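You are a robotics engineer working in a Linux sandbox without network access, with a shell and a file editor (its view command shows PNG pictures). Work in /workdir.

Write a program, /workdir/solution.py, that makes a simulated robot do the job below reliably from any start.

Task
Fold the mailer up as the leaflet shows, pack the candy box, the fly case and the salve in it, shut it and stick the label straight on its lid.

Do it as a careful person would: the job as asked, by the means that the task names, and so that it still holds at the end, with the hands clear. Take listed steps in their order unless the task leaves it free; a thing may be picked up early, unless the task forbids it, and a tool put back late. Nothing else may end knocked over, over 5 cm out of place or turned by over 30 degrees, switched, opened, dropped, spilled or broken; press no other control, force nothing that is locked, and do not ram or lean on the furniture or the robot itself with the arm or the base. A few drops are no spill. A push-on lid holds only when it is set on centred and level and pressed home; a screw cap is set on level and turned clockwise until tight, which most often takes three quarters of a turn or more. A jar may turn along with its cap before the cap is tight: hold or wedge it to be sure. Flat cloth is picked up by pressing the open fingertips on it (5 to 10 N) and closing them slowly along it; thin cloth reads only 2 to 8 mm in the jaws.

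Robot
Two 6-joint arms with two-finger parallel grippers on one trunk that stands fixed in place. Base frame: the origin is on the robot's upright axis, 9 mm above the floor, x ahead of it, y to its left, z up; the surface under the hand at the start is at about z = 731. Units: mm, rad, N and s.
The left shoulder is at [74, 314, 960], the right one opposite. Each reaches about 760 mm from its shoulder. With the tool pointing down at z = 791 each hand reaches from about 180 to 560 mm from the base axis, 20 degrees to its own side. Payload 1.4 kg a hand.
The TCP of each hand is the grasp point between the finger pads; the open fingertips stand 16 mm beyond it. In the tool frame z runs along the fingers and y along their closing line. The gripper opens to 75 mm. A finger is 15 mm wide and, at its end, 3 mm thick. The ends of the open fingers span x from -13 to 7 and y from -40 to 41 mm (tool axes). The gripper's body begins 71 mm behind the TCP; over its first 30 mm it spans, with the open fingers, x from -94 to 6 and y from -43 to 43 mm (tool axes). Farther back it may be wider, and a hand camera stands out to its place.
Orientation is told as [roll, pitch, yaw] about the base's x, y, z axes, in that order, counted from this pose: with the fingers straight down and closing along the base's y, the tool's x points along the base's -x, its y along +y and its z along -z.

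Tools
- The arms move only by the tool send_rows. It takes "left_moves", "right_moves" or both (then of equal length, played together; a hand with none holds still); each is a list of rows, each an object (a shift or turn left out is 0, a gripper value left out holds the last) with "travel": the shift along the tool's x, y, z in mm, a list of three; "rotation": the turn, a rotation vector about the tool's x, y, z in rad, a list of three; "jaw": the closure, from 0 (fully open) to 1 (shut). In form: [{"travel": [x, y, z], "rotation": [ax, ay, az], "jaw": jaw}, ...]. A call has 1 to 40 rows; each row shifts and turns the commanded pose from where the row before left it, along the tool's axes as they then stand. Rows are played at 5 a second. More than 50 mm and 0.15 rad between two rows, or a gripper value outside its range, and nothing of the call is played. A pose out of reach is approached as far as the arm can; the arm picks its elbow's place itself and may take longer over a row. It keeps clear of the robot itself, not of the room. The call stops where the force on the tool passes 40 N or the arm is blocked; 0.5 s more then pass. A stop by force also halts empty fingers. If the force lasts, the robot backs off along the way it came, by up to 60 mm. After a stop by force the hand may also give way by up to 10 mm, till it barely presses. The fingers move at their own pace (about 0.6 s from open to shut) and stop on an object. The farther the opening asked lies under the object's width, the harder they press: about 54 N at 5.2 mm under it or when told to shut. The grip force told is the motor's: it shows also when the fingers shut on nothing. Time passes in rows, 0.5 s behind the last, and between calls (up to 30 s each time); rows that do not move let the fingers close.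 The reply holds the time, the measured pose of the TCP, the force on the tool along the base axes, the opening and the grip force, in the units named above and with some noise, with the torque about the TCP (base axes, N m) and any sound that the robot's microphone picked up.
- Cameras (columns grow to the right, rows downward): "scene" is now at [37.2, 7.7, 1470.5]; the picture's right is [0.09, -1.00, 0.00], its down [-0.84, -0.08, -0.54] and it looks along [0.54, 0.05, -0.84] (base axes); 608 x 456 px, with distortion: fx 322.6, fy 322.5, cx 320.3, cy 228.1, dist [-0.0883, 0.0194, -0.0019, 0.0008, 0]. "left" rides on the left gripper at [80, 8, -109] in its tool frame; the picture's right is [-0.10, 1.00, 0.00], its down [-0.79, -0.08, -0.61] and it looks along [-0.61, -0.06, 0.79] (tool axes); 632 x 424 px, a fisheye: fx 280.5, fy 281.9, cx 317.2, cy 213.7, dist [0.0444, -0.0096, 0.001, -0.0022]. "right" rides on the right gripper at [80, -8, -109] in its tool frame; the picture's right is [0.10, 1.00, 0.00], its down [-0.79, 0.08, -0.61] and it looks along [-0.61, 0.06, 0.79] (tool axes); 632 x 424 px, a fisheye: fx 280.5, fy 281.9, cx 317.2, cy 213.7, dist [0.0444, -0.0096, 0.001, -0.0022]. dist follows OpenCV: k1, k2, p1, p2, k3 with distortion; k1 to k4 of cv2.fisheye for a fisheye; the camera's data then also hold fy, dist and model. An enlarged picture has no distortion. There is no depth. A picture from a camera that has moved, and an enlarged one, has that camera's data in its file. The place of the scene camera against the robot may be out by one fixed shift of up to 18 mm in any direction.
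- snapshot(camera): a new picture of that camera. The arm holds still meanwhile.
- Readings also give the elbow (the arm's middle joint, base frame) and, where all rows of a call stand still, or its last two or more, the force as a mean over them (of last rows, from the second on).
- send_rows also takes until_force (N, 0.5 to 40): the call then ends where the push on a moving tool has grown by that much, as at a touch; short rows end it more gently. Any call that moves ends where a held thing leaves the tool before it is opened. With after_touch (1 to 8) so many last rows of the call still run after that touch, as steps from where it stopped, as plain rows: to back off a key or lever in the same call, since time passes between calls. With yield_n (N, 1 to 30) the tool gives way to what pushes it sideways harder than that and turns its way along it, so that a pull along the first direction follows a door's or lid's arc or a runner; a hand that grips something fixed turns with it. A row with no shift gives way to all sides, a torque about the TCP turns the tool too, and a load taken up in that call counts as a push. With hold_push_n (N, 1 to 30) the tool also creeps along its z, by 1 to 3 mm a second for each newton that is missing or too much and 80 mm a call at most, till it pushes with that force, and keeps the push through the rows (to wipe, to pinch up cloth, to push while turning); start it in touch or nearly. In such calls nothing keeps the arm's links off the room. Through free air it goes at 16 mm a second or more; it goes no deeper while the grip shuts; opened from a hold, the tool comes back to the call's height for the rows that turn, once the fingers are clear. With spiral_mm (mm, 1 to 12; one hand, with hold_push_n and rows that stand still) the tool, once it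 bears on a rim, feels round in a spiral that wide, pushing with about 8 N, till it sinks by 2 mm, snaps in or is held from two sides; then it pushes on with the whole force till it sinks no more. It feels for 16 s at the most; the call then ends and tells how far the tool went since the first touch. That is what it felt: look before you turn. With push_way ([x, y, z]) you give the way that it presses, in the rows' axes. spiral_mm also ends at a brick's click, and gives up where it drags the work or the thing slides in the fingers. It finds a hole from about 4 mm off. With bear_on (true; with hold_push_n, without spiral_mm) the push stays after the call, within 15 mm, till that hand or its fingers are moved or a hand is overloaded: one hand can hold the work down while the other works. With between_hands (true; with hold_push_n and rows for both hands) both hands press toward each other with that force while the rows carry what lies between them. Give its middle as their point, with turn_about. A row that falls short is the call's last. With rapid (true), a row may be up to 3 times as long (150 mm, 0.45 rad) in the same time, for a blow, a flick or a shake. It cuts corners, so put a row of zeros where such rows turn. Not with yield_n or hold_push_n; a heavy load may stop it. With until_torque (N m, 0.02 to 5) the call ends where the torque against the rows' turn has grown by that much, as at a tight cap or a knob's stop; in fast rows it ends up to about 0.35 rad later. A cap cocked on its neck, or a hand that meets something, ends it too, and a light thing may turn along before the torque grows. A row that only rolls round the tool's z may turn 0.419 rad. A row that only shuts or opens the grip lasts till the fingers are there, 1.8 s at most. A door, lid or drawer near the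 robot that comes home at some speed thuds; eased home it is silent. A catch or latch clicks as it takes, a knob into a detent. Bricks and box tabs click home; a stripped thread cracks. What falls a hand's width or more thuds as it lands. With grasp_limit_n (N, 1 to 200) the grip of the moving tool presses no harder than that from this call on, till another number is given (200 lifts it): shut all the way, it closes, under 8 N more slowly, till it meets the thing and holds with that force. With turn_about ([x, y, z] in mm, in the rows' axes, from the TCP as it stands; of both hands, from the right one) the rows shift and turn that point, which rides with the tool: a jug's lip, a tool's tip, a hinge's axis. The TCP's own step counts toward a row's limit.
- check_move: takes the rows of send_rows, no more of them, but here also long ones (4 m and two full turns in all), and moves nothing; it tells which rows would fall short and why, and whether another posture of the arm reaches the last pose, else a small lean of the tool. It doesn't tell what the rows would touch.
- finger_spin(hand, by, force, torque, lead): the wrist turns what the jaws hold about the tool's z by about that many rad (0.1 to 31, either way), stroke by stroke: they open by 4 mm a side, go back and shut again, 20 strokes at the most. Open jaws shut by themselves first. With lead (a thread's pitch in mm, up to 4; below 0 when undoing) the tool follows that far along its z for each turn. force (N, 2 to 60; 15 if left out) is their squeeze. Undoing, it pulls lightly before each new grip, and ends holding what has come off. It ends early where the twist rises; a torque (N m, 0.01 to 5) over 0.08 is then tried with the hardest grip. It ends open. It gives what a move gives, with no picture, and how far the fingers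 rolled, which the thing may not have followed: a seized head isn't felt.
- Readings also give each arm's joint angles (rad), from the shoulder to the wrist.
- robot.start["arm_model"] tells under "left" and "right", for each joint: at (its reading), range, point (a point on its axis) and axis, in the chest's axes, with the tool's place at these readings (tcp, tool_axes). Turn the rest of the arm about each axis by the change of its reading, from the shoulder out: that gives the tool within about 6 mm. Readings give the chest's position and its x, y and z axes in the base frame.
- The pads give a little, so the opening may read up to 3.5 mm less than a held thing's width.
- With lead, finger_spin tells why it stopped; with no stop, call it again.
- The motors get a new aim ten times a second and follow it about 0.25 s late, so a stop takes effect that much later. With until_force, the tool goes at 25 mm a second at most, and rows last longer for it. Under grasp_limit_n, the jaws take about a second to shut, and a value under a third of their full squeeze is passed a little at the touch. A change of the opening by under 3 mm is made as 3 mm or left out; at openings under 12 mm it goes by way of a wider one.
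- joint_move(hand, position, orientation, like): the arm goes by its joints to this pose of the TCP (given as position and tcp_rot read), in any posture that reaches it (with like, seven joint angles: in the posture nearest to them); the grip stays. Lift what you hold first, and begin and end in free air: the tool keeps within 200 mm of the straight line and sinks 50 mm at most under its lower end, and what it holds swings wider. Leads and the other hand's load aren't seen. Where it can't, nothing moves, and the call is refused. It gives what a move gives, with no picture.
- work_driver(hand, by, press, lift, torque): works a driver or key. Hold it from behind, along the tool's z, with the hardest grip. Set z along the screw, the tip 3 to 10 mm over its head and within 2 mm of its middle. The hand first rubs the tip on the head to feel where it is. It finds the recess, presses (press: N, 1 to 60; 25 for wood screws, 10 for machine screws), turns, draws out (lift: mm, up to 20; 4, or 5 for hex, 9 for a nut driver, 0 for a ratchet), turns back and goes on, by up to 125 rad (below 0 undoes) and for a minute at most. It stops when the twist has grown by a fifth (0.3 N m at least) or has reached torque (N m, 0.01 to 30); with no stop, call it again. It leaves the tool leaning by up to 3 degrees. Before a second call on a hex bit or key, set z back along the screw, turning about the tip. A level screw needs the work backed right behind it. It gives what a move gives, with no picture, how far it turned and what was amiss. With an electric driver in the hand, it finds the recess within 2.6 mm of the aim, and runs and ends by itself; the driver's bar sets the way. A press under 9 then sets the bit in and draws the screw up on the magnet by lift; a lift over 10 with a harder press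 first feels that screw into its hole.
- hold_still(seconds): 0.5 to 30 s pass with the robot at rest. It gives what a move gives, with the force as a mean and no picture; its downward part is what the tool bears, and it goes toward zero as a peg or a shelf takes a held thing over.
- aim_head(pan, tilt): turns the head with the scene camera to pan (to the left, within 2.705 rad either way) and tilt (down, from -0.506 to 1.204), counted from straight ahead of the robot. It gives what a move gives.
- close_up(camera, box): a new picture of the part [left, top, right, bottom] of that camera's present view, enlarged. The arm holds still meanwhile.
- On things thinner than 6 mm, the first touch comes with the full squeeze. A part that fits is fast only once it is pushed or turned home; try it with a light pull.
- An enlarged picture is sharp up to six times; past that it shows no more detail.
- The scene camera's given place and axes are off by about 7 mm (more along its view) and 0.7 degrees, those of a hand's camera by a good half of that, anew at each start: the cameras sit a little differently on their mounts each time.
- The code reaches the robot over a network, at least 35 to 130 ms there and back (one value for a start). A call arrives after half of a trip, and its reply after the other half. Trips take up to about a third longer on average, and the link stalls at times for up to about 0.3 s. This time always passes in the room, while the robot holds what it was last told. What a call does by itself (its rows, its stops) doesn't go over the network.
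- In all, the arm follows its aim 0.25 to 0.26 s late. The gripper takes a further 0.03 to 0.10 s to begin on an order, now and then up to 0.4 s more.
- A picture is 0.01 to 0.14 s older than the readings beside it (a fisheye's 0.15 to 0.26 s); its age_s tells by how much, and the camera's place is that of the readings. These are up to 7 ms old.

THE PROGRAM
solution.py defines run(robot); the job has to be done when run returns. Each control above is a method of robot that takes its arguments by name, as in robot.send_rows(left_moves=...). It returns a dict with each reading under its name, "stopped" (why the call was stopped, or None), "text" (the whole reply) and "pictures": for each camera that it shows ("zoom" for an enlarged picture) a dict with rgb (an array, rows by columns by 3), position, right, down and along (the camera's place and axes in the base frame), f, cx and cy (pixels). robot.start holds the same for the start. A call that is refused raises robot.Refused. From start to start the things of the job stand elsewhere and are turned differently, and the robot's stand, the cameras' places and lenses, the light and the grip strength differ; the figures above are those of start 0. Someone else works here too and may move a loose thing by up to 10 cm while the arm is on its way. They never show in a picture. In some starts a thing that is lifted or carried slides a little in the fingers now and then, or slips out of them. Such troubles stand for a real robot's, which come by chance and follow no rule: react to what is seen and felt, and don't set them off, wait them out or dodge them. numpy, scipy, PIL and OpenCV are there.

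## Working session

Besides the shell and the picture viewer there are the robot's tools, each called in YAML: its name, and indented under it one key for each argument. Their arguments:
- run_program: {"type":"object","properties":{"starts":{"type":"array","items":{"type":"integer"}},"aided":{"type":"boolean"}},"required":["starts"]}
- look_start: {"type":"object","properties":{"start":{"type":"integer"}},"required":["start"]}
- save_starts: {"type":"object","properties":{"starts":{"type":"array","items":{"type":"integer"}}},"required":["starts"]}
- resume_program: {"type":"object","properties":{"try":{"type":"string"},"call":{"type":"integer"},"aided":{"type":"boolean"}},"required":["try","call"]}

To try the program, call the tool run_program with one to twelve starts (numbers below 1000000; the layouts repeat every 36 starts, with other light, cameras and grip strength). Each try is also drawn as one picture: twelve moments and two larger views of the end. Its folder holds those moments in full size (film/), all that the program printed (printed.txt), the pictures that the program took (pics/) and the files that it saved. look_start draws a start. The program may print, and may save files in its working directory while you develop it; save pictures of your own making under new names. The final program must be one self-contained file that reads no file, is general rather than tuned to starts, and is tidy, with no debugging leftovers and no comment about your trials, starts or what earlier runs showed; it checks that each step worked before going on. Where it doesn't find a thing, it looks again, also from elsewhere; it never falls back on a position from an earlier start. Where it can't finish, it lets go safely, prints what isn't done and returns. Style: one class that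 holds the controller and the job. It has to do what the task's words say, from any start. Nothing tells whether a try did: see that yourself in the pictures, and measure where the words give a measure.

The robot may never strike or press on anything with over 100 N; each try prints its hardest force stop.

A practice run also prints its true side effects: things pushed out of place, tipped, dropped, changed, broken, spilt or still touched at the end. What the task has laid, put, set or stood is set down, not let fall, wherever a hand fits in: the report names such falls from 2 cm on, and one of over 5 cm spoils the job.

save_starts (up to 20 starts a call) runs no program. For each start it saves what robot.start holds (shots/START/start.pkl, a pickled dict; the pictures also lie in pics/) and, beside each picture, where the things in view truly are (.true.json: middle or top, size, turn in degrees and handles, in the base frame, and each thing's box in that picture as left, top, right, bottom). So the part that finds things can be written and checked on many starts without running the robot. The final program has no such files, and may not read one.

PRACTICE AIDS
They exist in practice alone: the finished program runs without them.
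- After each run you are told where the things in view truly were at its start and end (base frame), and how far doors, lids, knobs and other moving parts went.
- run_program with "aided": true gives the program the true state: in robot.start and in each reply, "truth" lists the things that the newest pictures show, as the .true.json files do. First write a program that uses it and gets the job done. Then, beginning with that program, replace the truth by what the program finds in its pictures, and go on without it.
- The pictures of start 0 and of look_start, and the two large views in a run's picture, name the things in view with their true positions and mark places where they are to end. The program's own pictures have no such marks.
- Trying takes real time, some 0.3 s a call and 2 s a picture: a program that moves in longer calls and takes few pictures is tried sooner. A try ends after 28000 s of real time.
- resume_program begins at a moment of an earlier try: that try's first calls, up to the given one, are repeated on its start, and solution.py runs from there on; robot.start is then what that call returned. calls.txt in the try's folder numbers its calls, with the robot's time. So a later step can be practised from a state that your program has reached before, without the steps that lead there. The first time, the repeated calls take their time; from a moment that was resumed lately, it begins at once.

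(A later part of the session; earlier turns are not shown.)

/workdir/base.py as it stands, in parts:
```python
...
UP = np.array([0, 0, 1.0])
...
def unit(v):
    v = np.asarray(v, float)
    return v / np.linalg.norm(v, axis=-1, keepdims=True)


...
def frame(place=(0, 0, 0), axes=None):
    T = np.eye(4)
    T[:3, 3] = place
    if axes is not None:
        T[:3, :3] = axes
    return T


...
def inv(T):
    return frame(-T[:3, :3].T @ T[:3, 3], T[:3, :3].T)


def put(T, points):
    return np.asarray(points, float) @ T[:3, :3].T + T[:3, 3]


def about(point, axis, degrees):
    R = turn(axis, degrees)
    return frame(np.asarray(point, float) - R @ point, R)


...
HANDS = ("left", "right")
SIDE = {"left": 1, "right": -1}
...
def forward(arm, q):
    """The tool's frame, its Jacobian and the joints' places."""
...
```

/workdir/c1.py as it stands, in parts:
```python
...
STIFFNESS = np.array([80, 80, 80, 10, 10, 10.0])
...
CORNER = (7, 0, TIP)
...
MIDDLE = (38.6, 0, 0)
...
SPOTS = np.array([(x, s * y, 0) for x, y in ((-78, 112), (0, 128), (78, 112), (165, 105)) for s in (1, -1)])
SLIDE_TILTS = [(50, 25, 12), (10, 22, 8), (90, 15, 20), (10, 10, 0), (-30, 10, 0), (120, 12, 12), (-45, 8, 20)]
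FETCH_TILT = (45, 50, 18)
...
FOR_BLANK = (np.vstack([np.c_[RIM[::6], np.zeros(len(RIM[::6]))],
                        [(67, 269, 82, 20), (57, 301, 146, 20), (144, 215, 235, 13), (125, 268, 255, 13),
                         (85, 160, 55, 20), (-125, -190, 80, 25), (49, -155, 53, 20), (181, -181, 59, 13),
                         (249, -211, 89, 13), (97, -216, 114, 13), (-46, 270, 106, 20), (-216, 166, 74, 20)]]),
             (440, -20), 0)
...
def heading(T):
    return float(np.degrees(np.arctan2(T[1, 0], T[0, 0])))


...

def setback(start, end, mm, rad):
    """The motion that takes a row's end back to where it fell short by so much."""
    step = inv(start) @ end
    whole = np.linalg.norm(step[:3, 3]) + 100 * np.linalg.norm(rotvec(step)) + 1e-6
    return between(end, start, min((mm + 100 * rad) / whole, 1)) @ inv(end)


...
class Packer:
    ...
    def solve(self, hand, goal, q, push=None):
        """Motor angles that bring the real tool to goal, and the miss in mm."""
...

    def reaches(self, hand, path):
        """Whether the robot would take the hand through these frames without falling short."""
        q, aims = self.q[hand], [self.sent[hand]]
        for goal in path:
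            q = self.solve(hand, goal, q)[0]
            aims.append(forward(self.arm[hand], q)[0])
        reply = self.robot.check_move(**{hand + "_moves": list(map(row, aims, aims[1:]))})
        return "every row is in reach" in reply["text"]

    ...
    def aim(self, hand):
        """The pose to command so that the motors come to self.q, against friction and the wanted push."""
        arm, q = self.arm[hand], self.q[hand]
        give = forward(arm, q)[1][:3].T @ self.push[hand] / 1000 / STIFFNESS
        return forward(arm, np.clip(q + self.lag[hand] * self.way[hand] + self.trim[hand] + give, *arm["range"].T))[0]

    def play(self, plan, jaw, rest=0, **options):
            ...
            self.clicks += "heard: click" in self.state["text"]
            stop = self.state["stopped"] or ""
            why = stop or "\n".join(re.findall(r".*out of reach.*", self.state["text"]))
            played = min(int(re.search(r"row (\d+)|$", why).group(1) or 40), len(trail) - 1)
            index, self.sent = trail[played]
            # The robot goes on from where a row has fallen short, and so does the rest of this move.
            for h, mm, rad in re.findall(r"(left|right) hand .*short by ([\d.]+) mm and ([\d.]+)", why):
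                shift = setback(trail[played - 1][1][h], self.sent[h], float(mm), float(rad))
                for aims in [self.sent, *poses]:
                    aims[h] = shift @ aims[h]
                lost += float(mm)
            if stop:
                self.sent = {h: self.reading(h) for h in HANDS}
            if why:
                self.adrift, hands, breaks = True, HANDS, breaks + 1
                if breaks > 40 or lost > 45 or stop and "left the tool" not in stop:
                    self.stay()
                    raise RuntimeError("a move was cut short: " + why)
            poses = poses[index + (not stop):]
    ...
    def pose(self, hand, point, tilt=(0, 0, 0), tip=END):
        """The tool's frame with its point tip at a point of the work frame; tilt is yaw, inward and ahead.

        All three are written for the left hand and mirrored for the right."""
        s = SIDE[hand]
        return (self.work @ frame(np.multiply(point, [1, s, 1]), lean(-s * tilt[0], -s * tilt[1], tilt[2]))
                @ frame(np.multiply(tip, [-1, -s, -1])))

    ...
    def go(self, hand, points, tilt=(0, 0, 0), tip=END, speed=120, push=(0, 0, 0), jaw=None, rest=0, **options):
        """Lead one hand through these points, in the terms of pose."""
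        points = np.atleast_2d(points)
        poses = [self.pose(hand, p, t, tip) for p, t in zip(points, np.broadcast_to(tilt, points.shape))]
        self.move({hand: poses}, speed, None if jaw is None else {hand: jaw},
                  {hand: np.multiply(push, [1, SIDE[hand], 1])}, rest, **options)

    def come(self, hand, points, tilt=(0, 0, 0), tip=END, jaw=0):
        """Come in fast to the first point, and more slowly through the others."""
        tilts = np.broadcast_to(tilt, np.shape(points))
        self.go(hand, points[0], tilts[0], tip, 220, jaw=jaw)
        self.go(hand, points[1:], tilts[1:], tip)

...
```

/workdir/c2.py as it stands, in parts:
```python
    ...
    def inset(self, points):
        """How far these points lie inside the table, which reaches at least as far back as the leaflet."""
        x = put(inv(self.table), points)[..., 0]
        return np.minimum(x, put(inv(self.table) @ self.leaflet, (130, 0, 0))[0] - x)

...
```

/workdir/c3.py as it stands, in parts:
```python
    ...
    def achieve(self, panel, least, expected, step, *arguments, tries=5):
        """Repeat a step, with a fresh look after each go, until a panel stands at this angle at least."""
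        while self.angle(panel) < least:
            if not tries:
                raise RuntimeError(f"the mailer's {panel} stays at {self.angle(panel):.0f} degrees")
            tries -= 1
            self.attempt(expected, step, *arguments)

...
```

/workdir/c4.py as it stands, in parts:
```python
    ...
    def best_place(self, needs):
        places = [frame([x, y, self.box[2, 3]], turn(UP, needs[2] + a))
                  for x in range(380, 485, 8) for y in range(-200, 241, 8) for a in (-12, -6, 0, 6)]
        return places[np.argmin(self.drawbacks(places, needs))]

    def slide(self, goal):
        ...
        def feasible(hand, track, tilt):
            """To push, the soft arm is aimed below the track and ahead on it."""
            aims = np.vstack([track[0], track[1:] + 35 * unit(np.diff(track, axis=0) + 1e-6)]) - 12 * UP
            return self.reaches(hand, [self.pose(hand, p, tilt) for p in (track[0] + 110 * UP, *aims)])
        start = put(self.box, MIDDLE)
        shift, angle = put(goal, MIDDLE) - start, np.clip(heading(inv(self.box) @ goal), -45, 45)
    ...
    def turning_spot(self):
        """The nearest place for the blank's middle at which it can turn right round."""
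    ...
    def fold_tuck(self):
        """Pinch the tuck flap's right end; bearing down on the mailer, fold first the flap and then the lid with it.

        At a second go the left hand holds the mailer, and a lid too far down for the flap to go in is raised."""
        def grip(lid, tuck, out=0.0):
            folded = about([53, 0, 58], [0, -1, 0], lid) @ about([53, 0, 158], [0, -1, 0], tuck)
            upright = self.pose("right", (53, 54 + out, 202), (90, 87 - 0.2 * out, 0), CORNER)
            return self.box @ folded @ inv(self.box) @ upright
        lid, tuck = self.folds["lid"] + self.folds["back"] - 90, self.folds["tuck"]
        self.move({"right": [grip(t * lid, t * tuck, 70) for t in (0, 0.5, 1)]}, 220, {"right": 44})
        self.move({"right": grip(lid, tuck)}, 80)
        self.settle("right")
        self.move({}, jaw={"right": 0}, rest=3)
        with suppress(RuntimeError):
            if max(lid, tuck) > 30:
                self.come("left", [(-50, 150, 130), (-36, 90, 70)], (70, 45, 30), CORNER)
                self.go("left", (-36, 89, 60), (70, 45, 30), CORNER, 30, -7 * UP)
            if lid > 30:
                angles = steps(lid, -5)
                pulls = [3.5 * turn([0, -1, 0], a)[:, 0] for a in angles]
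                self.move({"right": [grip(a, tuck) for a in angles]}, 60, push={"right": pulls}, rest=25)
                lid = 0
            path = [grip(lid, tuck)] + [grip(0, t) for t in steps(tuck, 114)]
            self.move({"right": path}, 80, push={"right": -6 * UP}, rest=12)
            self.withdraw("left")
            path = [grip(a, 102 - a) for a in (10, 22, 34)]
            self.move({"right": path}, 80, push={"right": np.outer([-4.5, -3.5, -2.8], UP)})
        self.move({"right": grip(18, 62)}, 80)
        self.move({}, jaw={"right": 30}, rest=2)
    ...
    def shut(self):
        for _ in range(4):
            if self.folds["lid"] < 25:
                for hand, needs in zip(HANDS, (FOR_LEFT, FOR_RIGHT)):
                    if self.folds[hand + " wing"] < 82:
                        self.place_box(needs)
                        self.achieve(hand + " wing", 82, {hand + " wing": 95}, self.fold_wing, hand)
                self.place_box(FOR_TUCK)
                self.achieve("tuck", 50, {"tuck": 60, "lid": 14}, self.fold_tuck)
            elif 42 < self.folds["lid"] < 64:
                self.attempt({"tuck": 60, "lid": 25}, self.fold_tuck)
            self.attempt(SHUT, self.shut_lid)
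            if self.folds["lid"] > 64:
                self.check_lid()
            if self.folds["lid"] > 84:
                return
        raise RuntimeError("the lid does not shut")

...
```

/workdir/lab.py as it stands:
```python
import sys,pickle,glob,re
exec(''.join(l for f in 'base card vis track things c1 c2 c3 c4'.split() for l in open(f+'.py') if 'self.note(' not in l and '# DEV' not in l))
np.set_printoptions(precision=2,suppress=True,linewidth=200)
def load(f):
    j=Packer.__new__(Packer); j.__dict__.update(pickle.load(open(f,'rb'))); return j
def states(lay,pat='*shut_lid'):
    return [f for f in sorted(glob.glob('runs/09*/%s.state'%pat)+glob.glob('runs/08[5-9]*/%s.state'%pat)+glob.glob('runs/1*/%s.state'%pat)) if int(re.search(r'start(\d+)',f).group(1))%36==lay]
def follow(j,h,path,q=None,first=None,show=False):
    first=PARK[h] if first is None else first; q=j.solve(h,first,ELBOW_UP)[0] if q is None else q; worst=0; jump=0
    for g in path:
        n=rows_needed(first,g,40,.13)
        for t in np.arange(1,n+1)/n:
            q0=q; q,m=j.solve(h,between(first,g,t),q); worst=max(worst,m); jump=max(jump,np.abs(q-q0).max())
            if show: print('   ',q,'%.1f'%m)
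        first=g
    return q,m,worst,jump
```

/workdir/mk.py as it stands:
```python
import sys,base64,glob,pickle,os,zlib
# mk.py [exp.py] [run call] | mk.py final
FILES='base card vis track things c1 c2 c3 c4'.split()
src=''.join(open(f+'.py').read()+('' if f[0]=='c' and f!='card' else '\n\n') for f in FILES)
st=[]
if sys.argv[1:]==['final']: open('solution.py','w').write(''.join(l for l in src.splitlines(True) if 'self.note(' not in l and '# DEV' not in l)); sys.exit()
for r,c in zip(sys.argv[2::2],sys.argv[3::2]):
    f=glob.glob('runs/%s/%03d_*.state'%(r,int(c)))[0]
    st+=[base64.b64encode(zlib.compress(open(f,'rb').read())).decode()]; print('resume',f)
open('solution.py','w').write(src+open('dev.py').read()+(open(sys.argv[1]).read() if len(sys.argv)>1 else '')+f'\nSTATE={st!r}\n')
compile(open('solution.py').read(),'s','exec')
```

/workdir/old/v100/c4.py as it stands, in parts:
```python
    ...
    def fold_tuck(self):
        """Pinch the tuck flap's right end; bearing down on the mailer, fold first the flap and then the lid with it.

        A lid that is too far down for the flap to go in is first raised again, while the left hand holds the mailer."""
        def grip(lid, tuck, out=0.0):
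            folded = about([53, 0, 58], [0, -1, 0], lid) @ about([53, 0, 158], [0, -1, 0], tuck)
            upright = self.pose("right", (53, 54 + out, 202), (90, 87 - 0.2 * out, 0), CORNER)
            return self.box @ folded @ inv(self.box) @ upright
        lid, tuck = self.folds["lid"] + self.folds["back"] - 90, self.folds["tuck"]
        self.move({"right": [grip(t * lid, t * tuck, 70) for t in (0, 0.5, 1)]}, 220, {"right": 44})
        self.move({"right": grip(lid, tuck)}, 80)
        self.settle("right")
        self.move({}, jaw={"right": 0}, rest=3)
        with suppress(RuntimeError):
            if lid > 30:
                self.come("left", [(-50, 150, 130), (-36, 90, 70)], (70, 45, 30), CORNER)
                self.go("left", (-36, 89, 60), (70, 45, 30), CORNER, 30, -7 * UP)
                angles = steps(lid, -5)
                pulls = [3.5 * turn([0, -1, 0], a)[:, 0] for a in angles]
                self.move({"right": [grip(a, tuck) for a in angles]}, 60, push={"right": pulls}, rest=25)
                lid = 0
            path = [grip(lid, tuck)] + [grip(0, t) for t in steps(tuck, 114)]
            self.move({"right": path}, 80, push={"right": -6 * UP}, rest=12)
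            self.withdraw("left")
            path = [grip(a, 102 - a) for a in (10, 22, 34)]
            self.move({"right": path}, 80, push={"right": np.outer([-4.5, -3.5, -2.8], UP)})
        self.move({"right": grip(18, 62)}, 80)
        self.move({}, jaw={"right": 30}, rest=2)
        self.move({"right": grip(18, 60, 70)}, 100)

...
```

View /workdir/runs/106_start922/film.png

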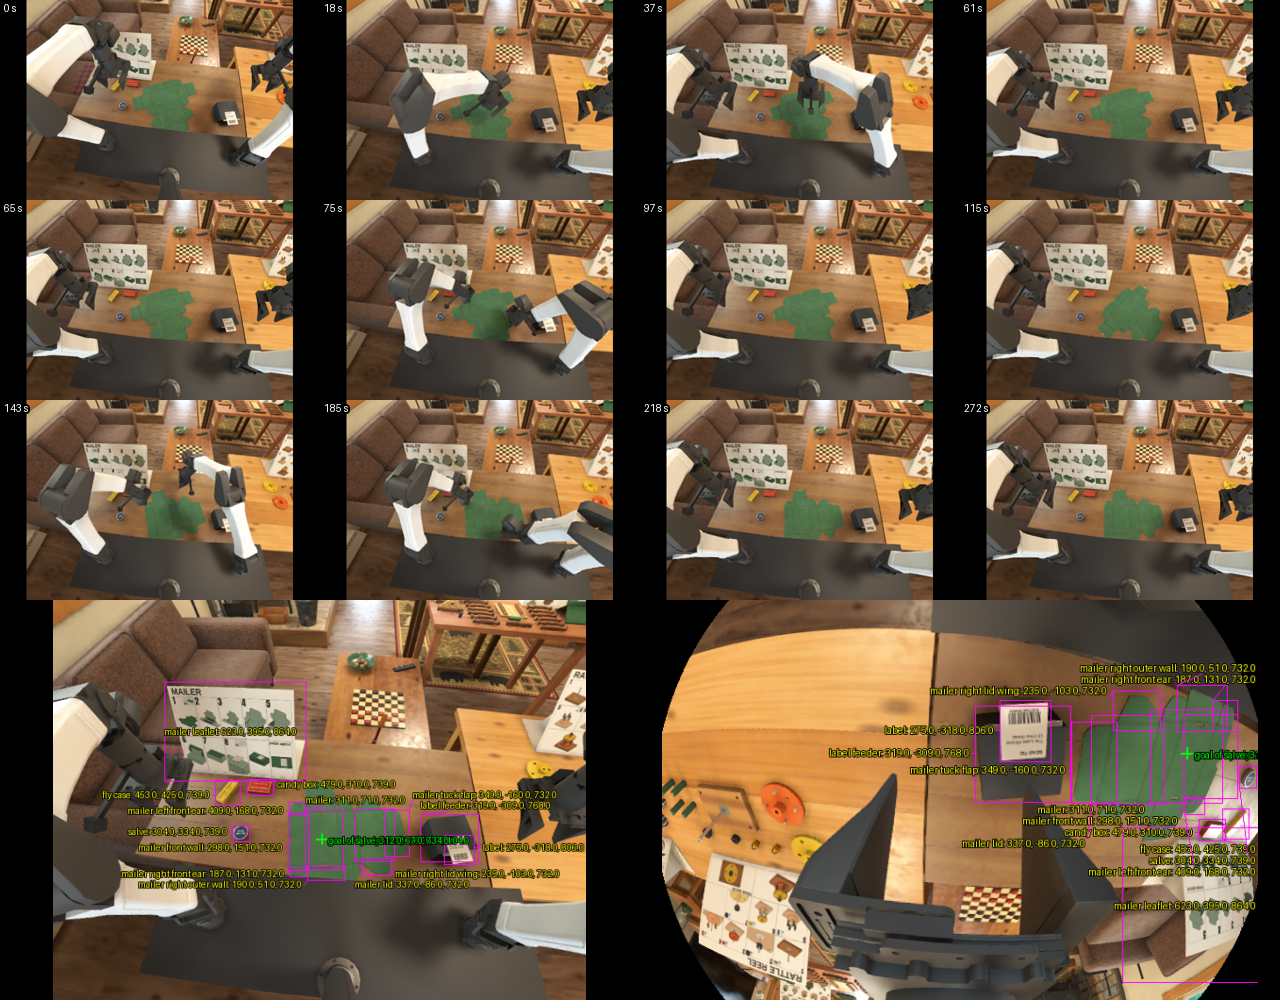

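```bash
cd /workdir && python3 - <<'E'
def sub(f,a,b):
    s=open(f).read(); assert s.count(a)==1,(f,a); open(f,'w').write(s.replace(a,b))
sub('c4.py','''            if max(lid, tuck) > 30:
                self.come("left", [(-50, 150, 130), (-36, 90, 70)], (70, 45, 30), CORNER)
                self.go("left", (-36, 89, 60), (70, 45, 30), CORNER, 30, -7 * UP)
            if lid > 30:
''','''            if lid > 30:
                self.come("left", [(-50, 150, 130), (-36, 90, 70)], (70, 45, 30), CORNER)
                self.go("left", (-36, 89, 60), (70, 45, 30), CORNER, 30, -7 * UP)
''')
sub('c4.py','''At a second go the left hand holds the mailer, and a lid too far down for the flap to go in is raised."""''','''A lid that is too far down for the flap to go in is first raised again, while the left hand holds the mailer."""''')
sub('c4.py','self.achieve("tuck", 50,','self.achieve("tuck", 37,')
E
cat > e.py <<'E'
def exp(s):
    s.state=s.robot.start
    for n in (95,133,146):
        d=BOXES[n]; s.box=np.array(d)
        goal=s.best_place(FOR_BLANK)
        if n==95: spot=s.turning_spot(); print('spot',spot,'goal',goal[:3,3],'table',s.table[:3,3])
        goal=frame(spot,(s.box if n==95 else goal)[:3,:3])@inv(frame(MIDDLE))
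        start = put(s.box, MIDDLE)
        shift, angle = put(goal, MIDDLE) - start, np.clip(heading(inv(s.box) @ goal), -45, 45)
        places = [frame(t * shift) @ about(start, UP, t * angle) @ s.box for t in (0, 0.1, 0.4, 0.7, 1)]
        s.work = frame(start + shift / 2 + 1.5 * UP); print(n,start,shift,angle)
        h='right'
        for way in np.stack([put(inv(s.work) @ T, SPOTS) for T in places], 1) * [1, SIDE[h], 1]:
            if way[:,1].mean()<0: continue
            out=[]
            for tilt in SLIDE_TILTS+[(10,10,-15),(50,20,-15),(50,0,0),(90,0,-10),(0,0,-25)]:
                room=min(s.room(h, s.pose(h, p, tilt)) for p in way[::2])
                aims = np.vstack([way[0], way[1:] + 35 * unit(np.diff(way, axis=0) + 1e-6)]) - 12 * UP
                out.append('%d%s'%(room,'-+'[room>-25 and s.reaches(h, [s.pose(h, p, tilt) for p in (way[0] + 110 * UP, *aims)]) or 0]))
            print('  ',put(s.work,way[[0,-1]]*[1,-1,1])[:,:2].round().ravel(),'y',round(way[:,1].min()),round(way[:,1].mean()),*out)
E
python3 - <<'E' >> e.py
import pickle,glob
print('BOXES=',{n:pickle.load(open('runs/106_start922/%03d_slide.state'%n,'rb'))['box'].tolist() for n in (95,133,146)})
E
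python3 mk.py e.py 106_start922 95
```

```text
resume runs/106_start922/095_slide.state
```

resume_program:
  try: "106_start922"
  call: 95

```text
start 922: the program ran to its end; ended at 92 s after 91 calls; force stops 0; side effects: none; picture: runs/107_start922/film.png
truly, at the start (base frame, mm): mailer middle [411.0, 75.0, 732.0], turned 114.0 degrees; candy box middle [479.0, 310.0, 739.0], turned 88.0 degrees; mailer inside top [408.0, 73.0, 734.0], turned 114.0 degrees; fly case middle [453.0, 425.0, 739.0], turned -22.0 degrees; salve middle [304.0, 334.0, 739.0], turned 101.0 degrees; label middle [275.0, -318.0, 806.0], turned -79.0 degrees; label feeder middle [319.0, -309.0, 768.0], turned -79.0 degrees; mailer right inner wall middle [337.0, 245.0, 732.0], turned to -0.0 degrees (shut 90.0, open 0.0); mailer right wall top middle [349.0, 217.0, 732.0], turned to -0.0 degrees (shut 90.0, open 0.0); mailer right outer wall middle [362.0, 187.0, 732.0], turned to -0.0 degrees (shut 90.0, open 0.0); mailer right back ear middle [294.0, 146.0, 732.0], turned to 0.0 degrees (shut 90.0, open 0.0); mailer right front ear middle [439.0, 209.0, 732.0], turned to -0.0 degrees (shut 90.0, open 0.0); mailer right lid wing middle [224.0, 105.0, 732.0], turned to 0.0 degrees (shut 90.0, open 0.0); mailer back wall middle [337.0, 42.0, 732.0], turned to -0.0 degrees (shut 90.0, open 0.0); mailer front wall middle [485.0, 107.0, 732.0], turned to 0.0 degrees (shut 90.0, open 0.0); mailer lid middle [265.0, 11.0, 732.0], turned to -0.0 degrees (shut 90.0, open 0.0)
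truly, at the end (base frame, mm): mailer middle [408.0, 58.0, 732.0], turned 114.0 degrees; candy box middle [479.0, 310.0, 739.0], turned 88.0 degrees; mailer inside top [404.0, 56.0, 734.0], turned 114.0 degrees; fly case middle [453.0, 425.0, 739.0], turned -22.0 degrees; salve middle [304.0, 334.0, 739.0], turned 101.0 degrees; label middle [275.0, -318.0, 806.0], turned -79.0 degrees; label feeder middle [319.0, -309.0, 768.0], turned -79.0 degrees; mailer right inner wall middle [333.0, 228.0, 732.0], turned to 0.0 degrees (shut 90.0, open 0.0); mailer right wall top middle [345.0, 200.0, 732.0], turned to 0.0 degrees (shut 90.0, open 0.0); mailer right outer wall middle [358.0, 170.0, 732.0], turned to 0.0 degrees (shut 90.0, open 0.0); mailer right back ear middle [290.0, 129.0, 732.0], turned to 0.0 degrees (shut 90.0, open 0.0); mailer right front ear middle [435.0, 193.0, 732.0], turned to 0.0 degrees (shut 90.0, open 0.0); mailer left lid wing middle [303.0, -101.0, 732.0], turned to -0.0 degrees (shut 90.0, open 0.0); mailer leaflet middle [623.0, 395.0, 864.0], turned -92.0 degrees; mailer right lid wing middle [220.0, 88.0, 732.0], turned to 0.0 degrees (shut 90.0, open 0.0); mailer left back ear middle [381.0, -77.0, 732.0], turned to 0.0 degrees (shut 90.0, open 0.0)
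truly, parts that move: mailer right inner wall turns from 90 (shut) to 0 (open) degrees: -0 at the start, -0 to -0 on the way, 0 at the end; mailer right wall top turns from 90 (shut) to 0 (open) degrees: -0 at the start, -0 to -0 on the way, 0 at the end; mailer right outer wall turns from 90 (shut) to 0 (open) degrees: -0 at the start, -0 to -0 on the way, 0 at the end; mailer right back ear turns from 90 (shut) to 0 (open) degrees: 0 at the start, 0 to 0 on the way, 0 at the end; mailer right front ear turns from 90 (shut) to 0 (open) degrees: -0 at the start, -0 to -0 on the way, 0 at the end; mailer right lid wing turns from 90 (shut) to 0 (open) degrees: 0 at the start, 0 to 0 on the way, 0 at the end; mailer back wall turns from 90 (shut) to 0 (open) degrees: -0 at the start, -0 to -0 on the way, -0 at the end; mailer front wall turns from 90 (shut) to 0 (open) degrees: 0 at the start, 0 to 0 on the way, 0 at the end
```

```bash
cd /workdir && cut -c1-230 runs/107_start922/printed.txt | sed 's/ *$//' | head -40
```

```text
spot [347.9  12.3 726.3] goal [420.   32.  726.3] table [186.  121.  726.3]
95 [367.9  42.3 726.3] [-20. -30.   0.] 3.805963426410018e-15
   [520. -12. 500. -42.] y 40 53 80+ 123+ 102+ -53- 162+ 128+ 136+ -60- -57- -55- -58- -106-
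   [455. -59. 435. -89.] y 86 99 20+ 78+ 27+ 103+ 105+ 87+ 77+ 110+ 54+ 82+ 106+ -82-
   [ 378.  -76.  358. -106.] y 103 117 17+ 54+ 14+ 71+ 52+ 34+ 25+ 76+ 23+ 75+ 53+ 92+
   [ 295. -105.  275. -135.] y 132 146 13+ -7- 6+ 10- 10+ 13- -7- 48+ 17+ 39+ 42+ 56+
133 [341.8  26.8 726.3] [  6.1 -14.5   0. ] 45.0
   [448. -26. 460.  50.] y -31 12 81+ 123+ 85+ 88+ 117+ 95+ 126+ -57- -54- -54- -57- -111-
   [226.   1. 284. -88.] y 18 60 -36- -56- -19- -38- -28- -35- -56- -1+ 27+ -9- 36+ 25+
   [ 430. -111.  508.  -23.] y 42 95 0+ 58+ 12+ -51- 83+ 75+ 58+ -58- -56- -54- -56- -85-
   [ 222.  -86.  343. -152.] y 105 139 -39- -60- -22- -39- -29- -39- -56- -5+ 16+ -13- 32+ 21+
146 [320.   22.5 726.3] [ 27.9 -10.2   0. ] 45.0
   [186.  25. 252. -80.] y -8 40 -75- -62- -49- -39- -29- -74- -56- -22- -12- -34- -2- -9+
   [ 223.  -46.  327. -105.] y 63 92 -39- -59- -21- -39- -29- -38- -56- -4+ 24+ -12- 33+ 22+
   [455. -71. 509.  42.] y -25 40 37+ 92+ 52+ -55- -52- 75+ 104+ -62- -59- -58- -61- -103-
   [ 253. -128.  407. -141.] y 145 156 -15- -29- 2+ -11- -3- -8- -29- 25+ 16+ 17+ 36+ 47+
```

```bash
cd /workdir && python3 - <<'E'
def sub(f,a,b):
    s=open(f).read(); assert s.count(a)==1,(f,a); open(f,'w').write(s.replace(a,b))
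sub('c1.py','''                for aims in [self.sent, *poses]:
                    aims[h] = shift @ aims[h]
''','''                for aims in [self.sent, self.goal, *poses]:
                    aims[h] = shift @ aims[h]
                self.q[h] = self.solve(h, self.goal[h], self.q[h], self.push[h])[0]
''')
sub('c1.py','''(120, 12, 12), (-45, 8, 20)]''','''(120, 12, 12), (-45, 8, 20),
               (50, 20, -15), (10, 10, -15)]''')
E
cat > t.py <<'E'
exec(open('lab.py').read())
from multiprocessing import Pool
def one(f):
    s=load(f); d=pickle.load(open(re.sub(r'/(\d+_slide)\.state',r'/v_\1.pkl',f),'rb')); goal=s.box; s.box=d['before']['box']
    start = put(s.box, MIDDLE)
    shift, angle = put(goal, MIDDLE) - start, np.clip(1.3*heading(inv(s.box) @ goal), -45, 45)
    places = [frame(t * shift) @ about(start, UP, t * angle) @ s.box for t in (0, 0.1, 0.4, 0.7, 1)]
    s.work = frame(start + shift / 2 + 1.5 * UP); out=[]
    for h in HANDS:
        ways = np.stack([put(inv(s.work) @ T, SPOTS) for T in places], 1) * [1, SIDE[h], 1]
        R=np.array([(w[:,1].min(),min(s.room(h, s.pose(h, p, t)) for p in w[::2]),max(25 - s.inset(put(s.work, w * [1, SIDE[h], 1])).min(), 0),k) for w in ways if w[:,1].mean()>60 for k,t in enumerate(SLIDE_TILTS)])
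        m=lambda cap,n:R[np.argmax(R[:,0]+5*np.minimum(R[:,1],cap)-10*R[:,2]-10*R[:,3]-1e4*(R[:,3]>=n))]
        c=['y%d r%d o%d t%d'%tuple(m(*a)) for a in ((15,7),(15,9),(25,9))]
        if len(set(c))>1: out.append('%d %s %s'%(int(re.search(r'start(\d+)',f)[1])%36,h[0],' | '.join(c)))
    return out
fs=sorted(glob.glob('runs/106*/*_slide.state')+glob.glob('runs/099*/*_slide.state'))
with Pool() as p: r=sum(p.map(one,fs),[])
print(2*len(fs),len(r)); print('\n'.join(r))
E
python3 t.py
```

```text
242 39
5 l y126 r20 o0 t0 | y126 r20 o0 t0 | y126 r34 o0 t2
5 r y130 r14 o0 t0 | y130 r14 o0 t0 | y130 r24 o0 t5
18 r y105 r13 o0 t2 | y105 r13 o0 t2 | y105 r32 o0 t3
22 r y138 r16 o0 t0 | y138 r16 o0 t0 | y110 r23 o0 t0
22 r y104 r18 o0 t0 | y104 r18 o0 t0 | y104 r72 o0 t1
22 r y160 r18 o0 t1 | y160 r18 o0 t1 | y160 r38 o0 t3
22 r y128 r17 o0 t0 | y128 r17 o0 t0 | y128 r31 o0 t1
27 r y110 r19 o0 t0 | y110 r19 o0 t0 | y110 r50 o0 t1
28 l y120 r12 o0 t0 | y120 r12 o0 t0 | y120 r35 o0 t2
28 r y85 r12 o0 t1 | y85 r12 o0 t1 | y85 r35 o0 t3
28 r y130 r10 o0 t1 | y130 r10 o0 t1 | y130 r18 o0 t5
28 r y130 r10 o0 t1 | y130 r10 o0 t1 | y130 r18 o0 t5
28 r y130 r10 o0 t1 | y130 r10 o0 t1 | y130 r23 o0 t4
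28 r y127 r10 o0 t1 | y127 r10 o0 t1 | y127 r23 o0 t4
28 r y131 r10 o0 t1 | y131 r10 o0 t1 | y131 r24 o0 t5
28 r y124 r14 o0 t2 | y124 r14 o0 t2 | y132 r33 o0 t3
28 r y124 r11 o0 t0 | y124 r11 o0 t0 | y124 r25 o0 t2
28 r y124 r17 o0 t0 | y124 r17 o0 t0 | y124 r32 o0 t2
28 r y124 r19 o0 t0 | y124 r19 o0 t0 | y124 r33 o0 t2
33 r y132 r21 o0 t0 | y132 r21 o0 t0 | y124 r81 o0 t0
20 r y140 r12 o0 t1 | y140 r12 o0 t1 | y140 r32 o0 t3
20 r y155 r16 o0 t0 | y155 r16 o0 t0 | y155 r23 o0 t3
20 r y114 r19 o0 t0 | y114 r19 o0 t0 | y140 r25 o0 t3
2 r y118 r19 o0 t0 | y118 r19 o0 t0 | y118 r26 o0 t1
2 r y120 r19 o0 t0 | y120 r19 o0 t0 | y120 r26 o0 t1
2 r y120 r19 o0 t0 | y120 r19 o0 t0 | y120 r26 o0 t1
12 r y123 r17 o0 t0 | y123 r17 o0 t0 | y123 r41 o0 t1
12 r y157 r15 o0 t1 | y157 r15 o0 t1 | y157 r38 o0 t3
20 r y141 r12 o0 t1 | y141 r12 o0 t1 | y141 r32 o0 t3
20 r y155 r15 o0 t0 | y155 r15 o0 t0 | y155 r22 o0 t3
26 r y122 r20 o0 t0 | y122 r20 o0 t0 | y106 r55 o0 t0
28 r y80 r19 o0 t1 | y80 r19 o0 t1 | y80 r40 o0 t3
28 r y131 r12 o0 t1 | y131 r12 o0 t1 | y124 r33 o0 t3
28 r y124 r16 o0 t0 | y124 r16 o0 t0 | y124 r30 o0 t2
22 r y130 r11 o0 t0 | y130 r11 o0 t0 | y101 r51 o0 t1
22 r y133 r11 o0 t0 | y133 r11 o0 t0 | y104 r51 o0 t1
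22 r y159 r14 o0 t1 | y159 r14 o0 t1 | y159 r33 o0 t3
22 l y98 r14 o0 t0 | y98 r14 o0 t0 | y98 r63 o0 t2
22 r y41 r21 o0 t0 | y134 r16 o0 t7 | y41 r80 o0 t1
```

```bash
cd /workdir && python3 - <<'E'
def sub(f,a,b):
    s=open(f).read(); assert s.count(a)==1,(f,a); open(f,'w').write(s.replace(a,b))
sub('c1.py','''    def reaches(self, hand, path):
        """Whether the robot would take the hand through these frames without falling short."""
        q, aims = self.q[hand], [self.sent[hand]]
        for goal in path:
            q = self.solve(hand, goal, q)[0]
            aims.append(forward(self.arm[hand], q)[0])
''','''    def reaches(self, hand, path, pushes=(0, 0, 0)):
        """Whether the robot would take the hand through these frames, pushing so, without falling short."""
        q, aims = self.q[hand], [self.sent[hand]]
        for goal, push in zip(path, np.broadcast_to(pushes, (len(path), 3))):
            before, q = q, self.solve(hand, goal, q, push)[0]
            aims.append(pushing(self.arm[hand], q + self.lag[hand] * np.sign(q - before), push))
''')
sub('c1.py','''        arm, q = self.arm[hand], self.q[hand]
        give = forward(arm, q)[1][:3].T @ self.push[hand] / 1000 / STIFFNESS
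        return forward(arm, np.clip(q + self.lag[hand] * self.way[hand] + self.trim[hand] + give, *arm["range"].T))[0]
''','''        q = self.q[hand] + self.lag[hand] * self.way[hand] + self.trim[hand]
        return pushing(self.arm[hand], q, self.push[hand])
''')
sub('c1.py','''def setback(''','''def pushing(arm, q, push):
    """The pose to command for an arm that is held at the motor angles q to push with this force."""
    give = forward(arm, q)[1][:3].T @ push / 1000 / STIFFNESS
    return forward(arm, np.clip(q + give, *arm["range"].T))[0]


def setback(''')
sub('c4.py','''            """To push, the soft arm is aimed below the track and ahead on it."""
            aims = np.vstack([track[0], track[1:] + 35 * unit(np.diff(track, axis=0) + 1e-6)]) - 12 * UP
            return self.reaches(hand, [self.pose(hand, p, tilt) for p in (track[0] + 110 * UP, *aims)])
''','''            pulls = 7 * unit(np.diff(track, axis=0) + 1e-6) * [1, SIDE[hand], 1]
            path = [self.pose(hand, p, tilt) for p in (track[0] + 110 * UP, *track)]
            return self.reaches(hand, path, np.vstack([np.zeros((2, 3)), pulls]) - 3 * UP)
''')
E
python3 mk.py final && python3 lint.py; python3 mk.py; grep -h "label by\|not in reach" runs/106*/printed.txt | tr -d '#' | tr '\n' ';'; grep -H "STOP" runs/106_start1215/printed.txt | grep -v "left the tool" | cut -c1-220
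```

```text
unused def run
unused def __init__
undefined set()
unused const []
long [] blank3 0 ['print(', 'print(']
   not in reach 1 75 12;   label by -1 60 0;   label by 1 0 0;   label by -1 75 0;   label by -1 75 0;   not in reach -1 15 2;   not in reach -1 30 8;   label by -1 45 0;   label by -1 0 20;   label by -1 0 0;   label by -1 30 0;   label by -1 15 0;   label by 1 0 0;   label by 1 0 0;   label by 1 0 0;runs/106_start1215/printed.txt:  STOP 212 ['sweep:932', 'go:906', 'move:776', 'play:1999'] stopped in row 17 (right hand): the force on the tool passed its limit at 40 N (the readings are from after the stop); t
```

run_program:
  starts: [737,922,1246,1282,1244,1252,1250,1257,1236,1234,1229,1251]
  aided: true

```text
start 737: the program ran to its end; ended at 1742 s after 954 calls; force stops 0; side effects: none; picture: runs/108_start737/film.png
truly, at the start (base frame, mm): mailer middle [477.0, -100.0, 738.0], turned -93.0 degrees; candy box middle [456.0, 235.0, 745.0], turned -80.0 degrees; mailer inside top [481.0, -100.0, 740.0], turned -93.0 degrees; fly case middle [526.0, 382.0, 745.0], turned -32.0 degrees; salve middle [362.0, 114.0, 745.0], turned 2.0 degrees; label middle [469.0, -368.0, 812.0], turned -125.0 degrees; mailer front wall middle [397.0, -96.0, 738.0], turned to 0.0 degrees (shut 90.0, open 0.0); mailer right front ear middle [392.0, -208.0, 738.0], turned to -0.0 degrees (shut 90.0, open 0.0); mailer right outer wall middle [471.0, -222.0, 738.0], turned to -0.0 degrees (shut 90.0, open 0.0); mailer left front ear middle [404.0, 16.0, 738.0], turned to -0.0 degrees (shut 90.0, open 0.0); mailer right wall top middle [469.0, -255.0, 738.0], turned to -0.0 degrees (shut 90.0, open 0.0); mailer right inner wall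 middle [467.0, -286.0, 738.0], turned to -0.0 degrees (shut 90.0, open 0.0); mailer left outer wall middle [483.0, 22.0, 738.0], turned to -0.0 degrees (shut 90.0, open 0.0); mailer right back ear middle [550.0, -216.0, 738.0], turned to 0.0 degrees (shut 90.0, open 0.0); mailer back wall middle [557.0, -104.0, 738.0], turned to -0.0 degrees (shut 90.0, open 0.0); mailer left wall top middle [485.0, 55.0, 738.0], turned to -0.0 degrees (shut 90.0, open 0.0)
truly, at the end (base frame, mm): mailer middle [507.0, 80.0, 738.0], turned -79.0 degrees; candy box middle [525.0, 55.0, 748.0], turned -77.0 degrees; fly case middle [532.0, 89.0, 765.0], turned -78.0 degrees; salve middle [519.0, 131.0, 748.0], turned -51.0 degrees; label middle [469.0, -368.0, 812.0], turned -125.0 degrees; label feeder middle [506.0, -394.0, 774.0], turned -125.0 degrees; mailer left wall top middle [489.0, 168.0, 797.0], turned to 87.5 degrees (shut 90.0, open 0.0); mailer left lid wing middle [489.0, 157.0, 809.0], turned to 98.4 degrees (shut 90.0, open 0.0); mailer left front ear middle [461.0, 163.0, 766.0], turned to 89.5 degrees (shut 90.0, open 0.0); mailer left outer wall middle [488.0, 172.0, 768.0], turned to 89.5 degrees (shut 90.0, open 0.0); mailer left inner wall middle [490.0, 165.0, 769.0], turned to 91.8 degrees (shut 90.0, open 0.0); mailer tuck flap middle [453.0, 69.0, 849.0], turned to 49.8 degrees (shut 90.0, open 0.0)
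truly, parts that move: mailer front wall turns from 90 (shut) to 0 (open) degrees: 0 at the start, 0 to 155.1 on the way, 90.8 at the end; mailer right front ear turns from 90 (shut) to 0 (open) degrees: -0 at the start, -59 to 160.8 on the way, 89.5 at the end; mailer right outer wall turns from 90 (shut) to 0 (open) degrees: -0 at the start, -0 to 90.5 on the way, 89.5 at the end; mailer left front ear turns from 90 (shut) to 0 (open) degrees: -0 at the start, -59 to 157.2 on the way, 89.5 at the end; mailer right wall top turns from 90 (shut) to 0 (open) degrees: -0 at the start, -0 to 94.3 on the way, 86.9 at the end; mailer right inner wall turns from 90 (shut) to 0 (open) degrees: -0 at the start, -0 to 124.9 on the way, 92.4 at the end; mailer left outer wall turns from 90 (shut) to 0 (open) degrees: -0 at the start, -0 to 90.5 on the way, 89.5 at the end; mailer right back ear turns from 90 (shut) to 0 (open) degrees: 0 at the start, -32.4 to 168.3 on the way, 89.5 at the end

start 922: the program ran to its end; ended at 1502 s after 947 calls; force stops 0; side effects: none; picture: runs/108_start922/film.png
truly, at the start (base frame, mm): mailer middle [411.0, 75.0, 732.0], turned 114.0 degrees; candy box middle [479.0, 310.0, 739.0], turned 88.0 degrees; mailer inside top [408.0, 73.0, 734.0], turned 114.0 degrees; fly case middle [453.0, 425.0, 739.0], turned -22.0 degrees; salve middle [304.0, 334.0, 739.0], turned 101.0 degrees; label middle [275.0, -318.0, 806.0], turned -79.0 degrees; label feeder middle [319.0, -309.0, 768.0], turned -79.0 degrees; mailer right inner wall middle [337.0, 245.0, 732.0], turned to -0.0 degrees (shut 90.0, open 0.0); mailer right wall top middle [349.0, 217.0, 732.0], turned to -0.0 degrees (shut 90.0, open 0.0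); mailer right outer wall middle [362.0, 187.0, 732.0], turned to -0.0 degrees (shut 90.0, open 0.0); mailer right back ear middle [294.0, 146.0, 732.0], turned to 0.0 degrees (shut 90.0, open 0.0); mailer right front ear middle [439.0, 209.0, 732.0], turned to -0.0 degrees (shut 90.0, open 0.0); mailer right lid wing middle [224.0, 105.0, 732.0], turned to 0.0 degrees (shut 90.0, open 0.0); mailer back wall middle [337.0, 42.0, 732.0], turned to -0.0 degrees (shut 90.0, open 0.0); mailer front wall middle [485.0, 107.0, 732.0], turned to 0.0 degrees (shut 90.0, open 0.0); mailer lid middle [265.0, 11.0, 732.0], turned to -0.0 degrees (shut 90.0, open 0.0)
truly, at the end (base frame, mm): mailer middle [428.0, 84.0, 732.0], turned -88.0 degrees; label middle [431.0, 63.0, 790.0], turned -87.0 degrees; label feeder middle [319.0, -309.0, 768.0], turned -79.0 degrees; mailer left wall top middle [425.0, 175.0, 791.0], turned to 83.6 degrees (shut 90.0, open 0.0); mailer left front ear middle [396.0, 174.0, 760.0], turned to 89.4 degrees (shut 90.0, open 0.0); mailer left outer wall middle [425.0, 178.0, 762.0], turned to 89.6 degrees (shut 90.0, open 0.0); mailer left inner wall middle [425.0, 171.0, 763.0], turned to 95.6 degrees (shut 90.0, open 0.0); mailer left lid wing middle [426.0, 164.0, 767.0], turned to 96.1 degrees (shut 90.0, open 0.0); mailer leaflet middle [623.0, 395.0, 864.0], turned -92.0 degrees; mailer front wall middle [376.0, 83.0, 761.0], turned to 89.3 degrees (shut 90.0, open 0.0); mailer tuck flap middle [379.0, 83.0, 760.0], turned to 88.0 degrees (shut 90.0, open 0.0); mailer lid middle [428.0, 84.0, 788.0], turned to 91.5 degrees (shut 90.0, open 0.0)
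truly, parts that move: mailer right inner wall turns from 90 (shut) to 0 (open) degrees: -0 at the start, -0.1 to 122.4 on the way, 90.4 at the end; mailer right wall top turns from 90 (shut) to 0 (open) degrees: -0 at the start, -0 to 93.7 on the way, 88.9 at the end; mailer right outer wall turns from 90 (shut) to 0 (open) degrees: -0 at the start, -0 to 90.5 on the way, 89.5 at the end; mailer right back ear turns from 90 (shut) to 0 (open) degrees: 0 at the start, -35.4 to 171.8 on the way, 89.5 at the end; mailer right front ear turns from 90 (shut) to 0 (open) degrees: -0 at the start, -27.9 to 163.2 on the way, 89.4 at the end; mailer right lid wing turns from 90 (shut) to 0 (open) degrees: 0 at the start, -15.7 to 166 on the way, 97.3 at the end; mailer back wall turns from 90 (shut) to 0 (open) degrees: -0 at the start, -0.1 to 150.1 on the way, 91.2 at the end; mailer front wall turns from 90 (shut) to 0 (open) degrees: 0 at the start, 0 to 146.8 on the way, 89.3 at the end

start 1246: the program ran to its end; ended at 1565 s after 927 calls; force stops 2, the hardest at 40 N; side effects: none; picture: runs/108_start1246/film.png
truly, at the start (base frame, mm): mailer middle [411.0, 75.0, 748.0], turned 114.0 degrees; candy box middle [479.0, 310.0, 755.0], turned 88.0 degrees; mailer inside top [408.0, 73.0, 750.0], turned 114.0 degrees; fly case middle [453.0, 425.0, 755.0], turned -22.0 degrees; salve middle [304.0, 334.0, 755.0], turned 101.0 degrees; label middle [275.0, -318.0, 822.0], turned -79.0 degrees; mailer right inner wall middle [337.0, 245.0, 748.0], turned to -0.0 degrees (shut 90.0, open 0.0); mailer right wall top middle [349.0, 217.0, 748.0], turned to -0.0 degrees (shut 90.0, open 0.0); mailer lid middle [265.0, 11.0, 748.0],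 turned to -0.0 degrees (shut 90.0, open 0.0); mailer left lid wing middle [306.0, -84.0, 748.0], turned to 0.0 degrees (shut 90.0, open 0.0); mailer right outer wall middle [362.0, 187.0, 748.0], turned to -0.0 degrees (shut 90.0, open 0.0); mailer tuck flap middle [196.0, -19.0, 748.0], turned to -0.0 degrees (shut 90.0, open 0.0); mailer right back ear middle [294.0, 146.0, 748.0], turned to 0.0 degrees (shut 90.0, open 0.0); mailer back wall middle [337.0, 42.0, 748.0], turned to -0.0 degrees (shut 90.0, open 0.0); mailer left back ear middle [384.0, -60.0, 748.0], turned to 0.0 degrees (shut 90.0, open 0.0); mailer right front ear middle [439.0, 209.0, 748.0], turned to -0.0 degrees (shut 90.0, open 0.0)
truly, at the end (base frame, mm): mailer middle [437.0, 67.0, 748.0], turned -89.0 degrees; label middle [440.0, 45.0, 806.0], turned -88.0 degrees; label feeder middle [319.0, -309.0, 784.0], turned -79.0 degrees; mailer left wall top middle [434.0, 157.0, 807.0], turned to 85.9 degrees (shut 90.0, open 0.0); mailer left front ear middle [405.0, 156.0, 776.0], turned to 89.4 degrees (shut 90.0, open 0.0); mailer left outer wall middle [434.0, 160.0, 778.0], turned to 89.5 degrees (shut 90.0, open 0.0); mailer left inner wall middle [434.0, 153.0, 779.0], turned to 93.4 degrees (shut 90.0, open 0.0); mailer left lid wing middle [436.0, 147.0, 783.0], turned to 94.9 degrees (shut 90.0, open 0.0); mailer leaflet middle [623.0, 395.0, 879.0], turned -92.0 degrees; mailer front wall middle [385.0, 65.0, 777.0], turned to 89.3 degrees (shut 90.0, open 0.0); mailer tuck flap middle [388.0, 66.0, 776.0], turned to 88.0 degrees (shut 90.0, open 0.0); mailer lid middle [437.0, 67.0, 804.0], turned to 91.5 degrees (shut 90.0, open 0.0)
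truly, parts that move: mailer right inner wall turns from 90 (shut) to 0 (open) degrees: -0 at the start, -0.1 to 125.8 on the way, 91.6 at the end; mailer right wall top turns from 90 (shut) to 0 (open) degrees: -0 at the start, -0 to 93.8 on the way, 87.7 at the end; mailer lid turns from 90 (shut) to 0 (open) degrees: -0 at the start, -4.3 to 91.5 on the way, 91.5 at the end; mailer left lid wing turns from 90 (shut) to 0 (open) degrees: 0 at the start, -0.8 to 161.3 on the way, 94.9 at the end; mailer right outer wall turns from 90 (shut) to 0 (open) degrees: -0 at the start, -0 to 90.5 on the way, 89.5 at the end; mailer tuck flap turns from 90 (shut) to 0 (open) degrees: -0 at the start, -0.8 to 111.8 on the way, 88 at the end; mailer right back ear turns from 90 (shut) to 0 (open) degrees: 0 at the start, -35 to 172 on the way, 89.5 at the end; mailer back wall turns from 90 (shut) to 0 (open) degrees: -0 at the start, -0 to 150 on the way, 91.2 at the end

start 1282: the program ran to its end; ended at 1416 s after 874 calls; force stops 0; side effects: none; picture: runs/108_start1282/film.png
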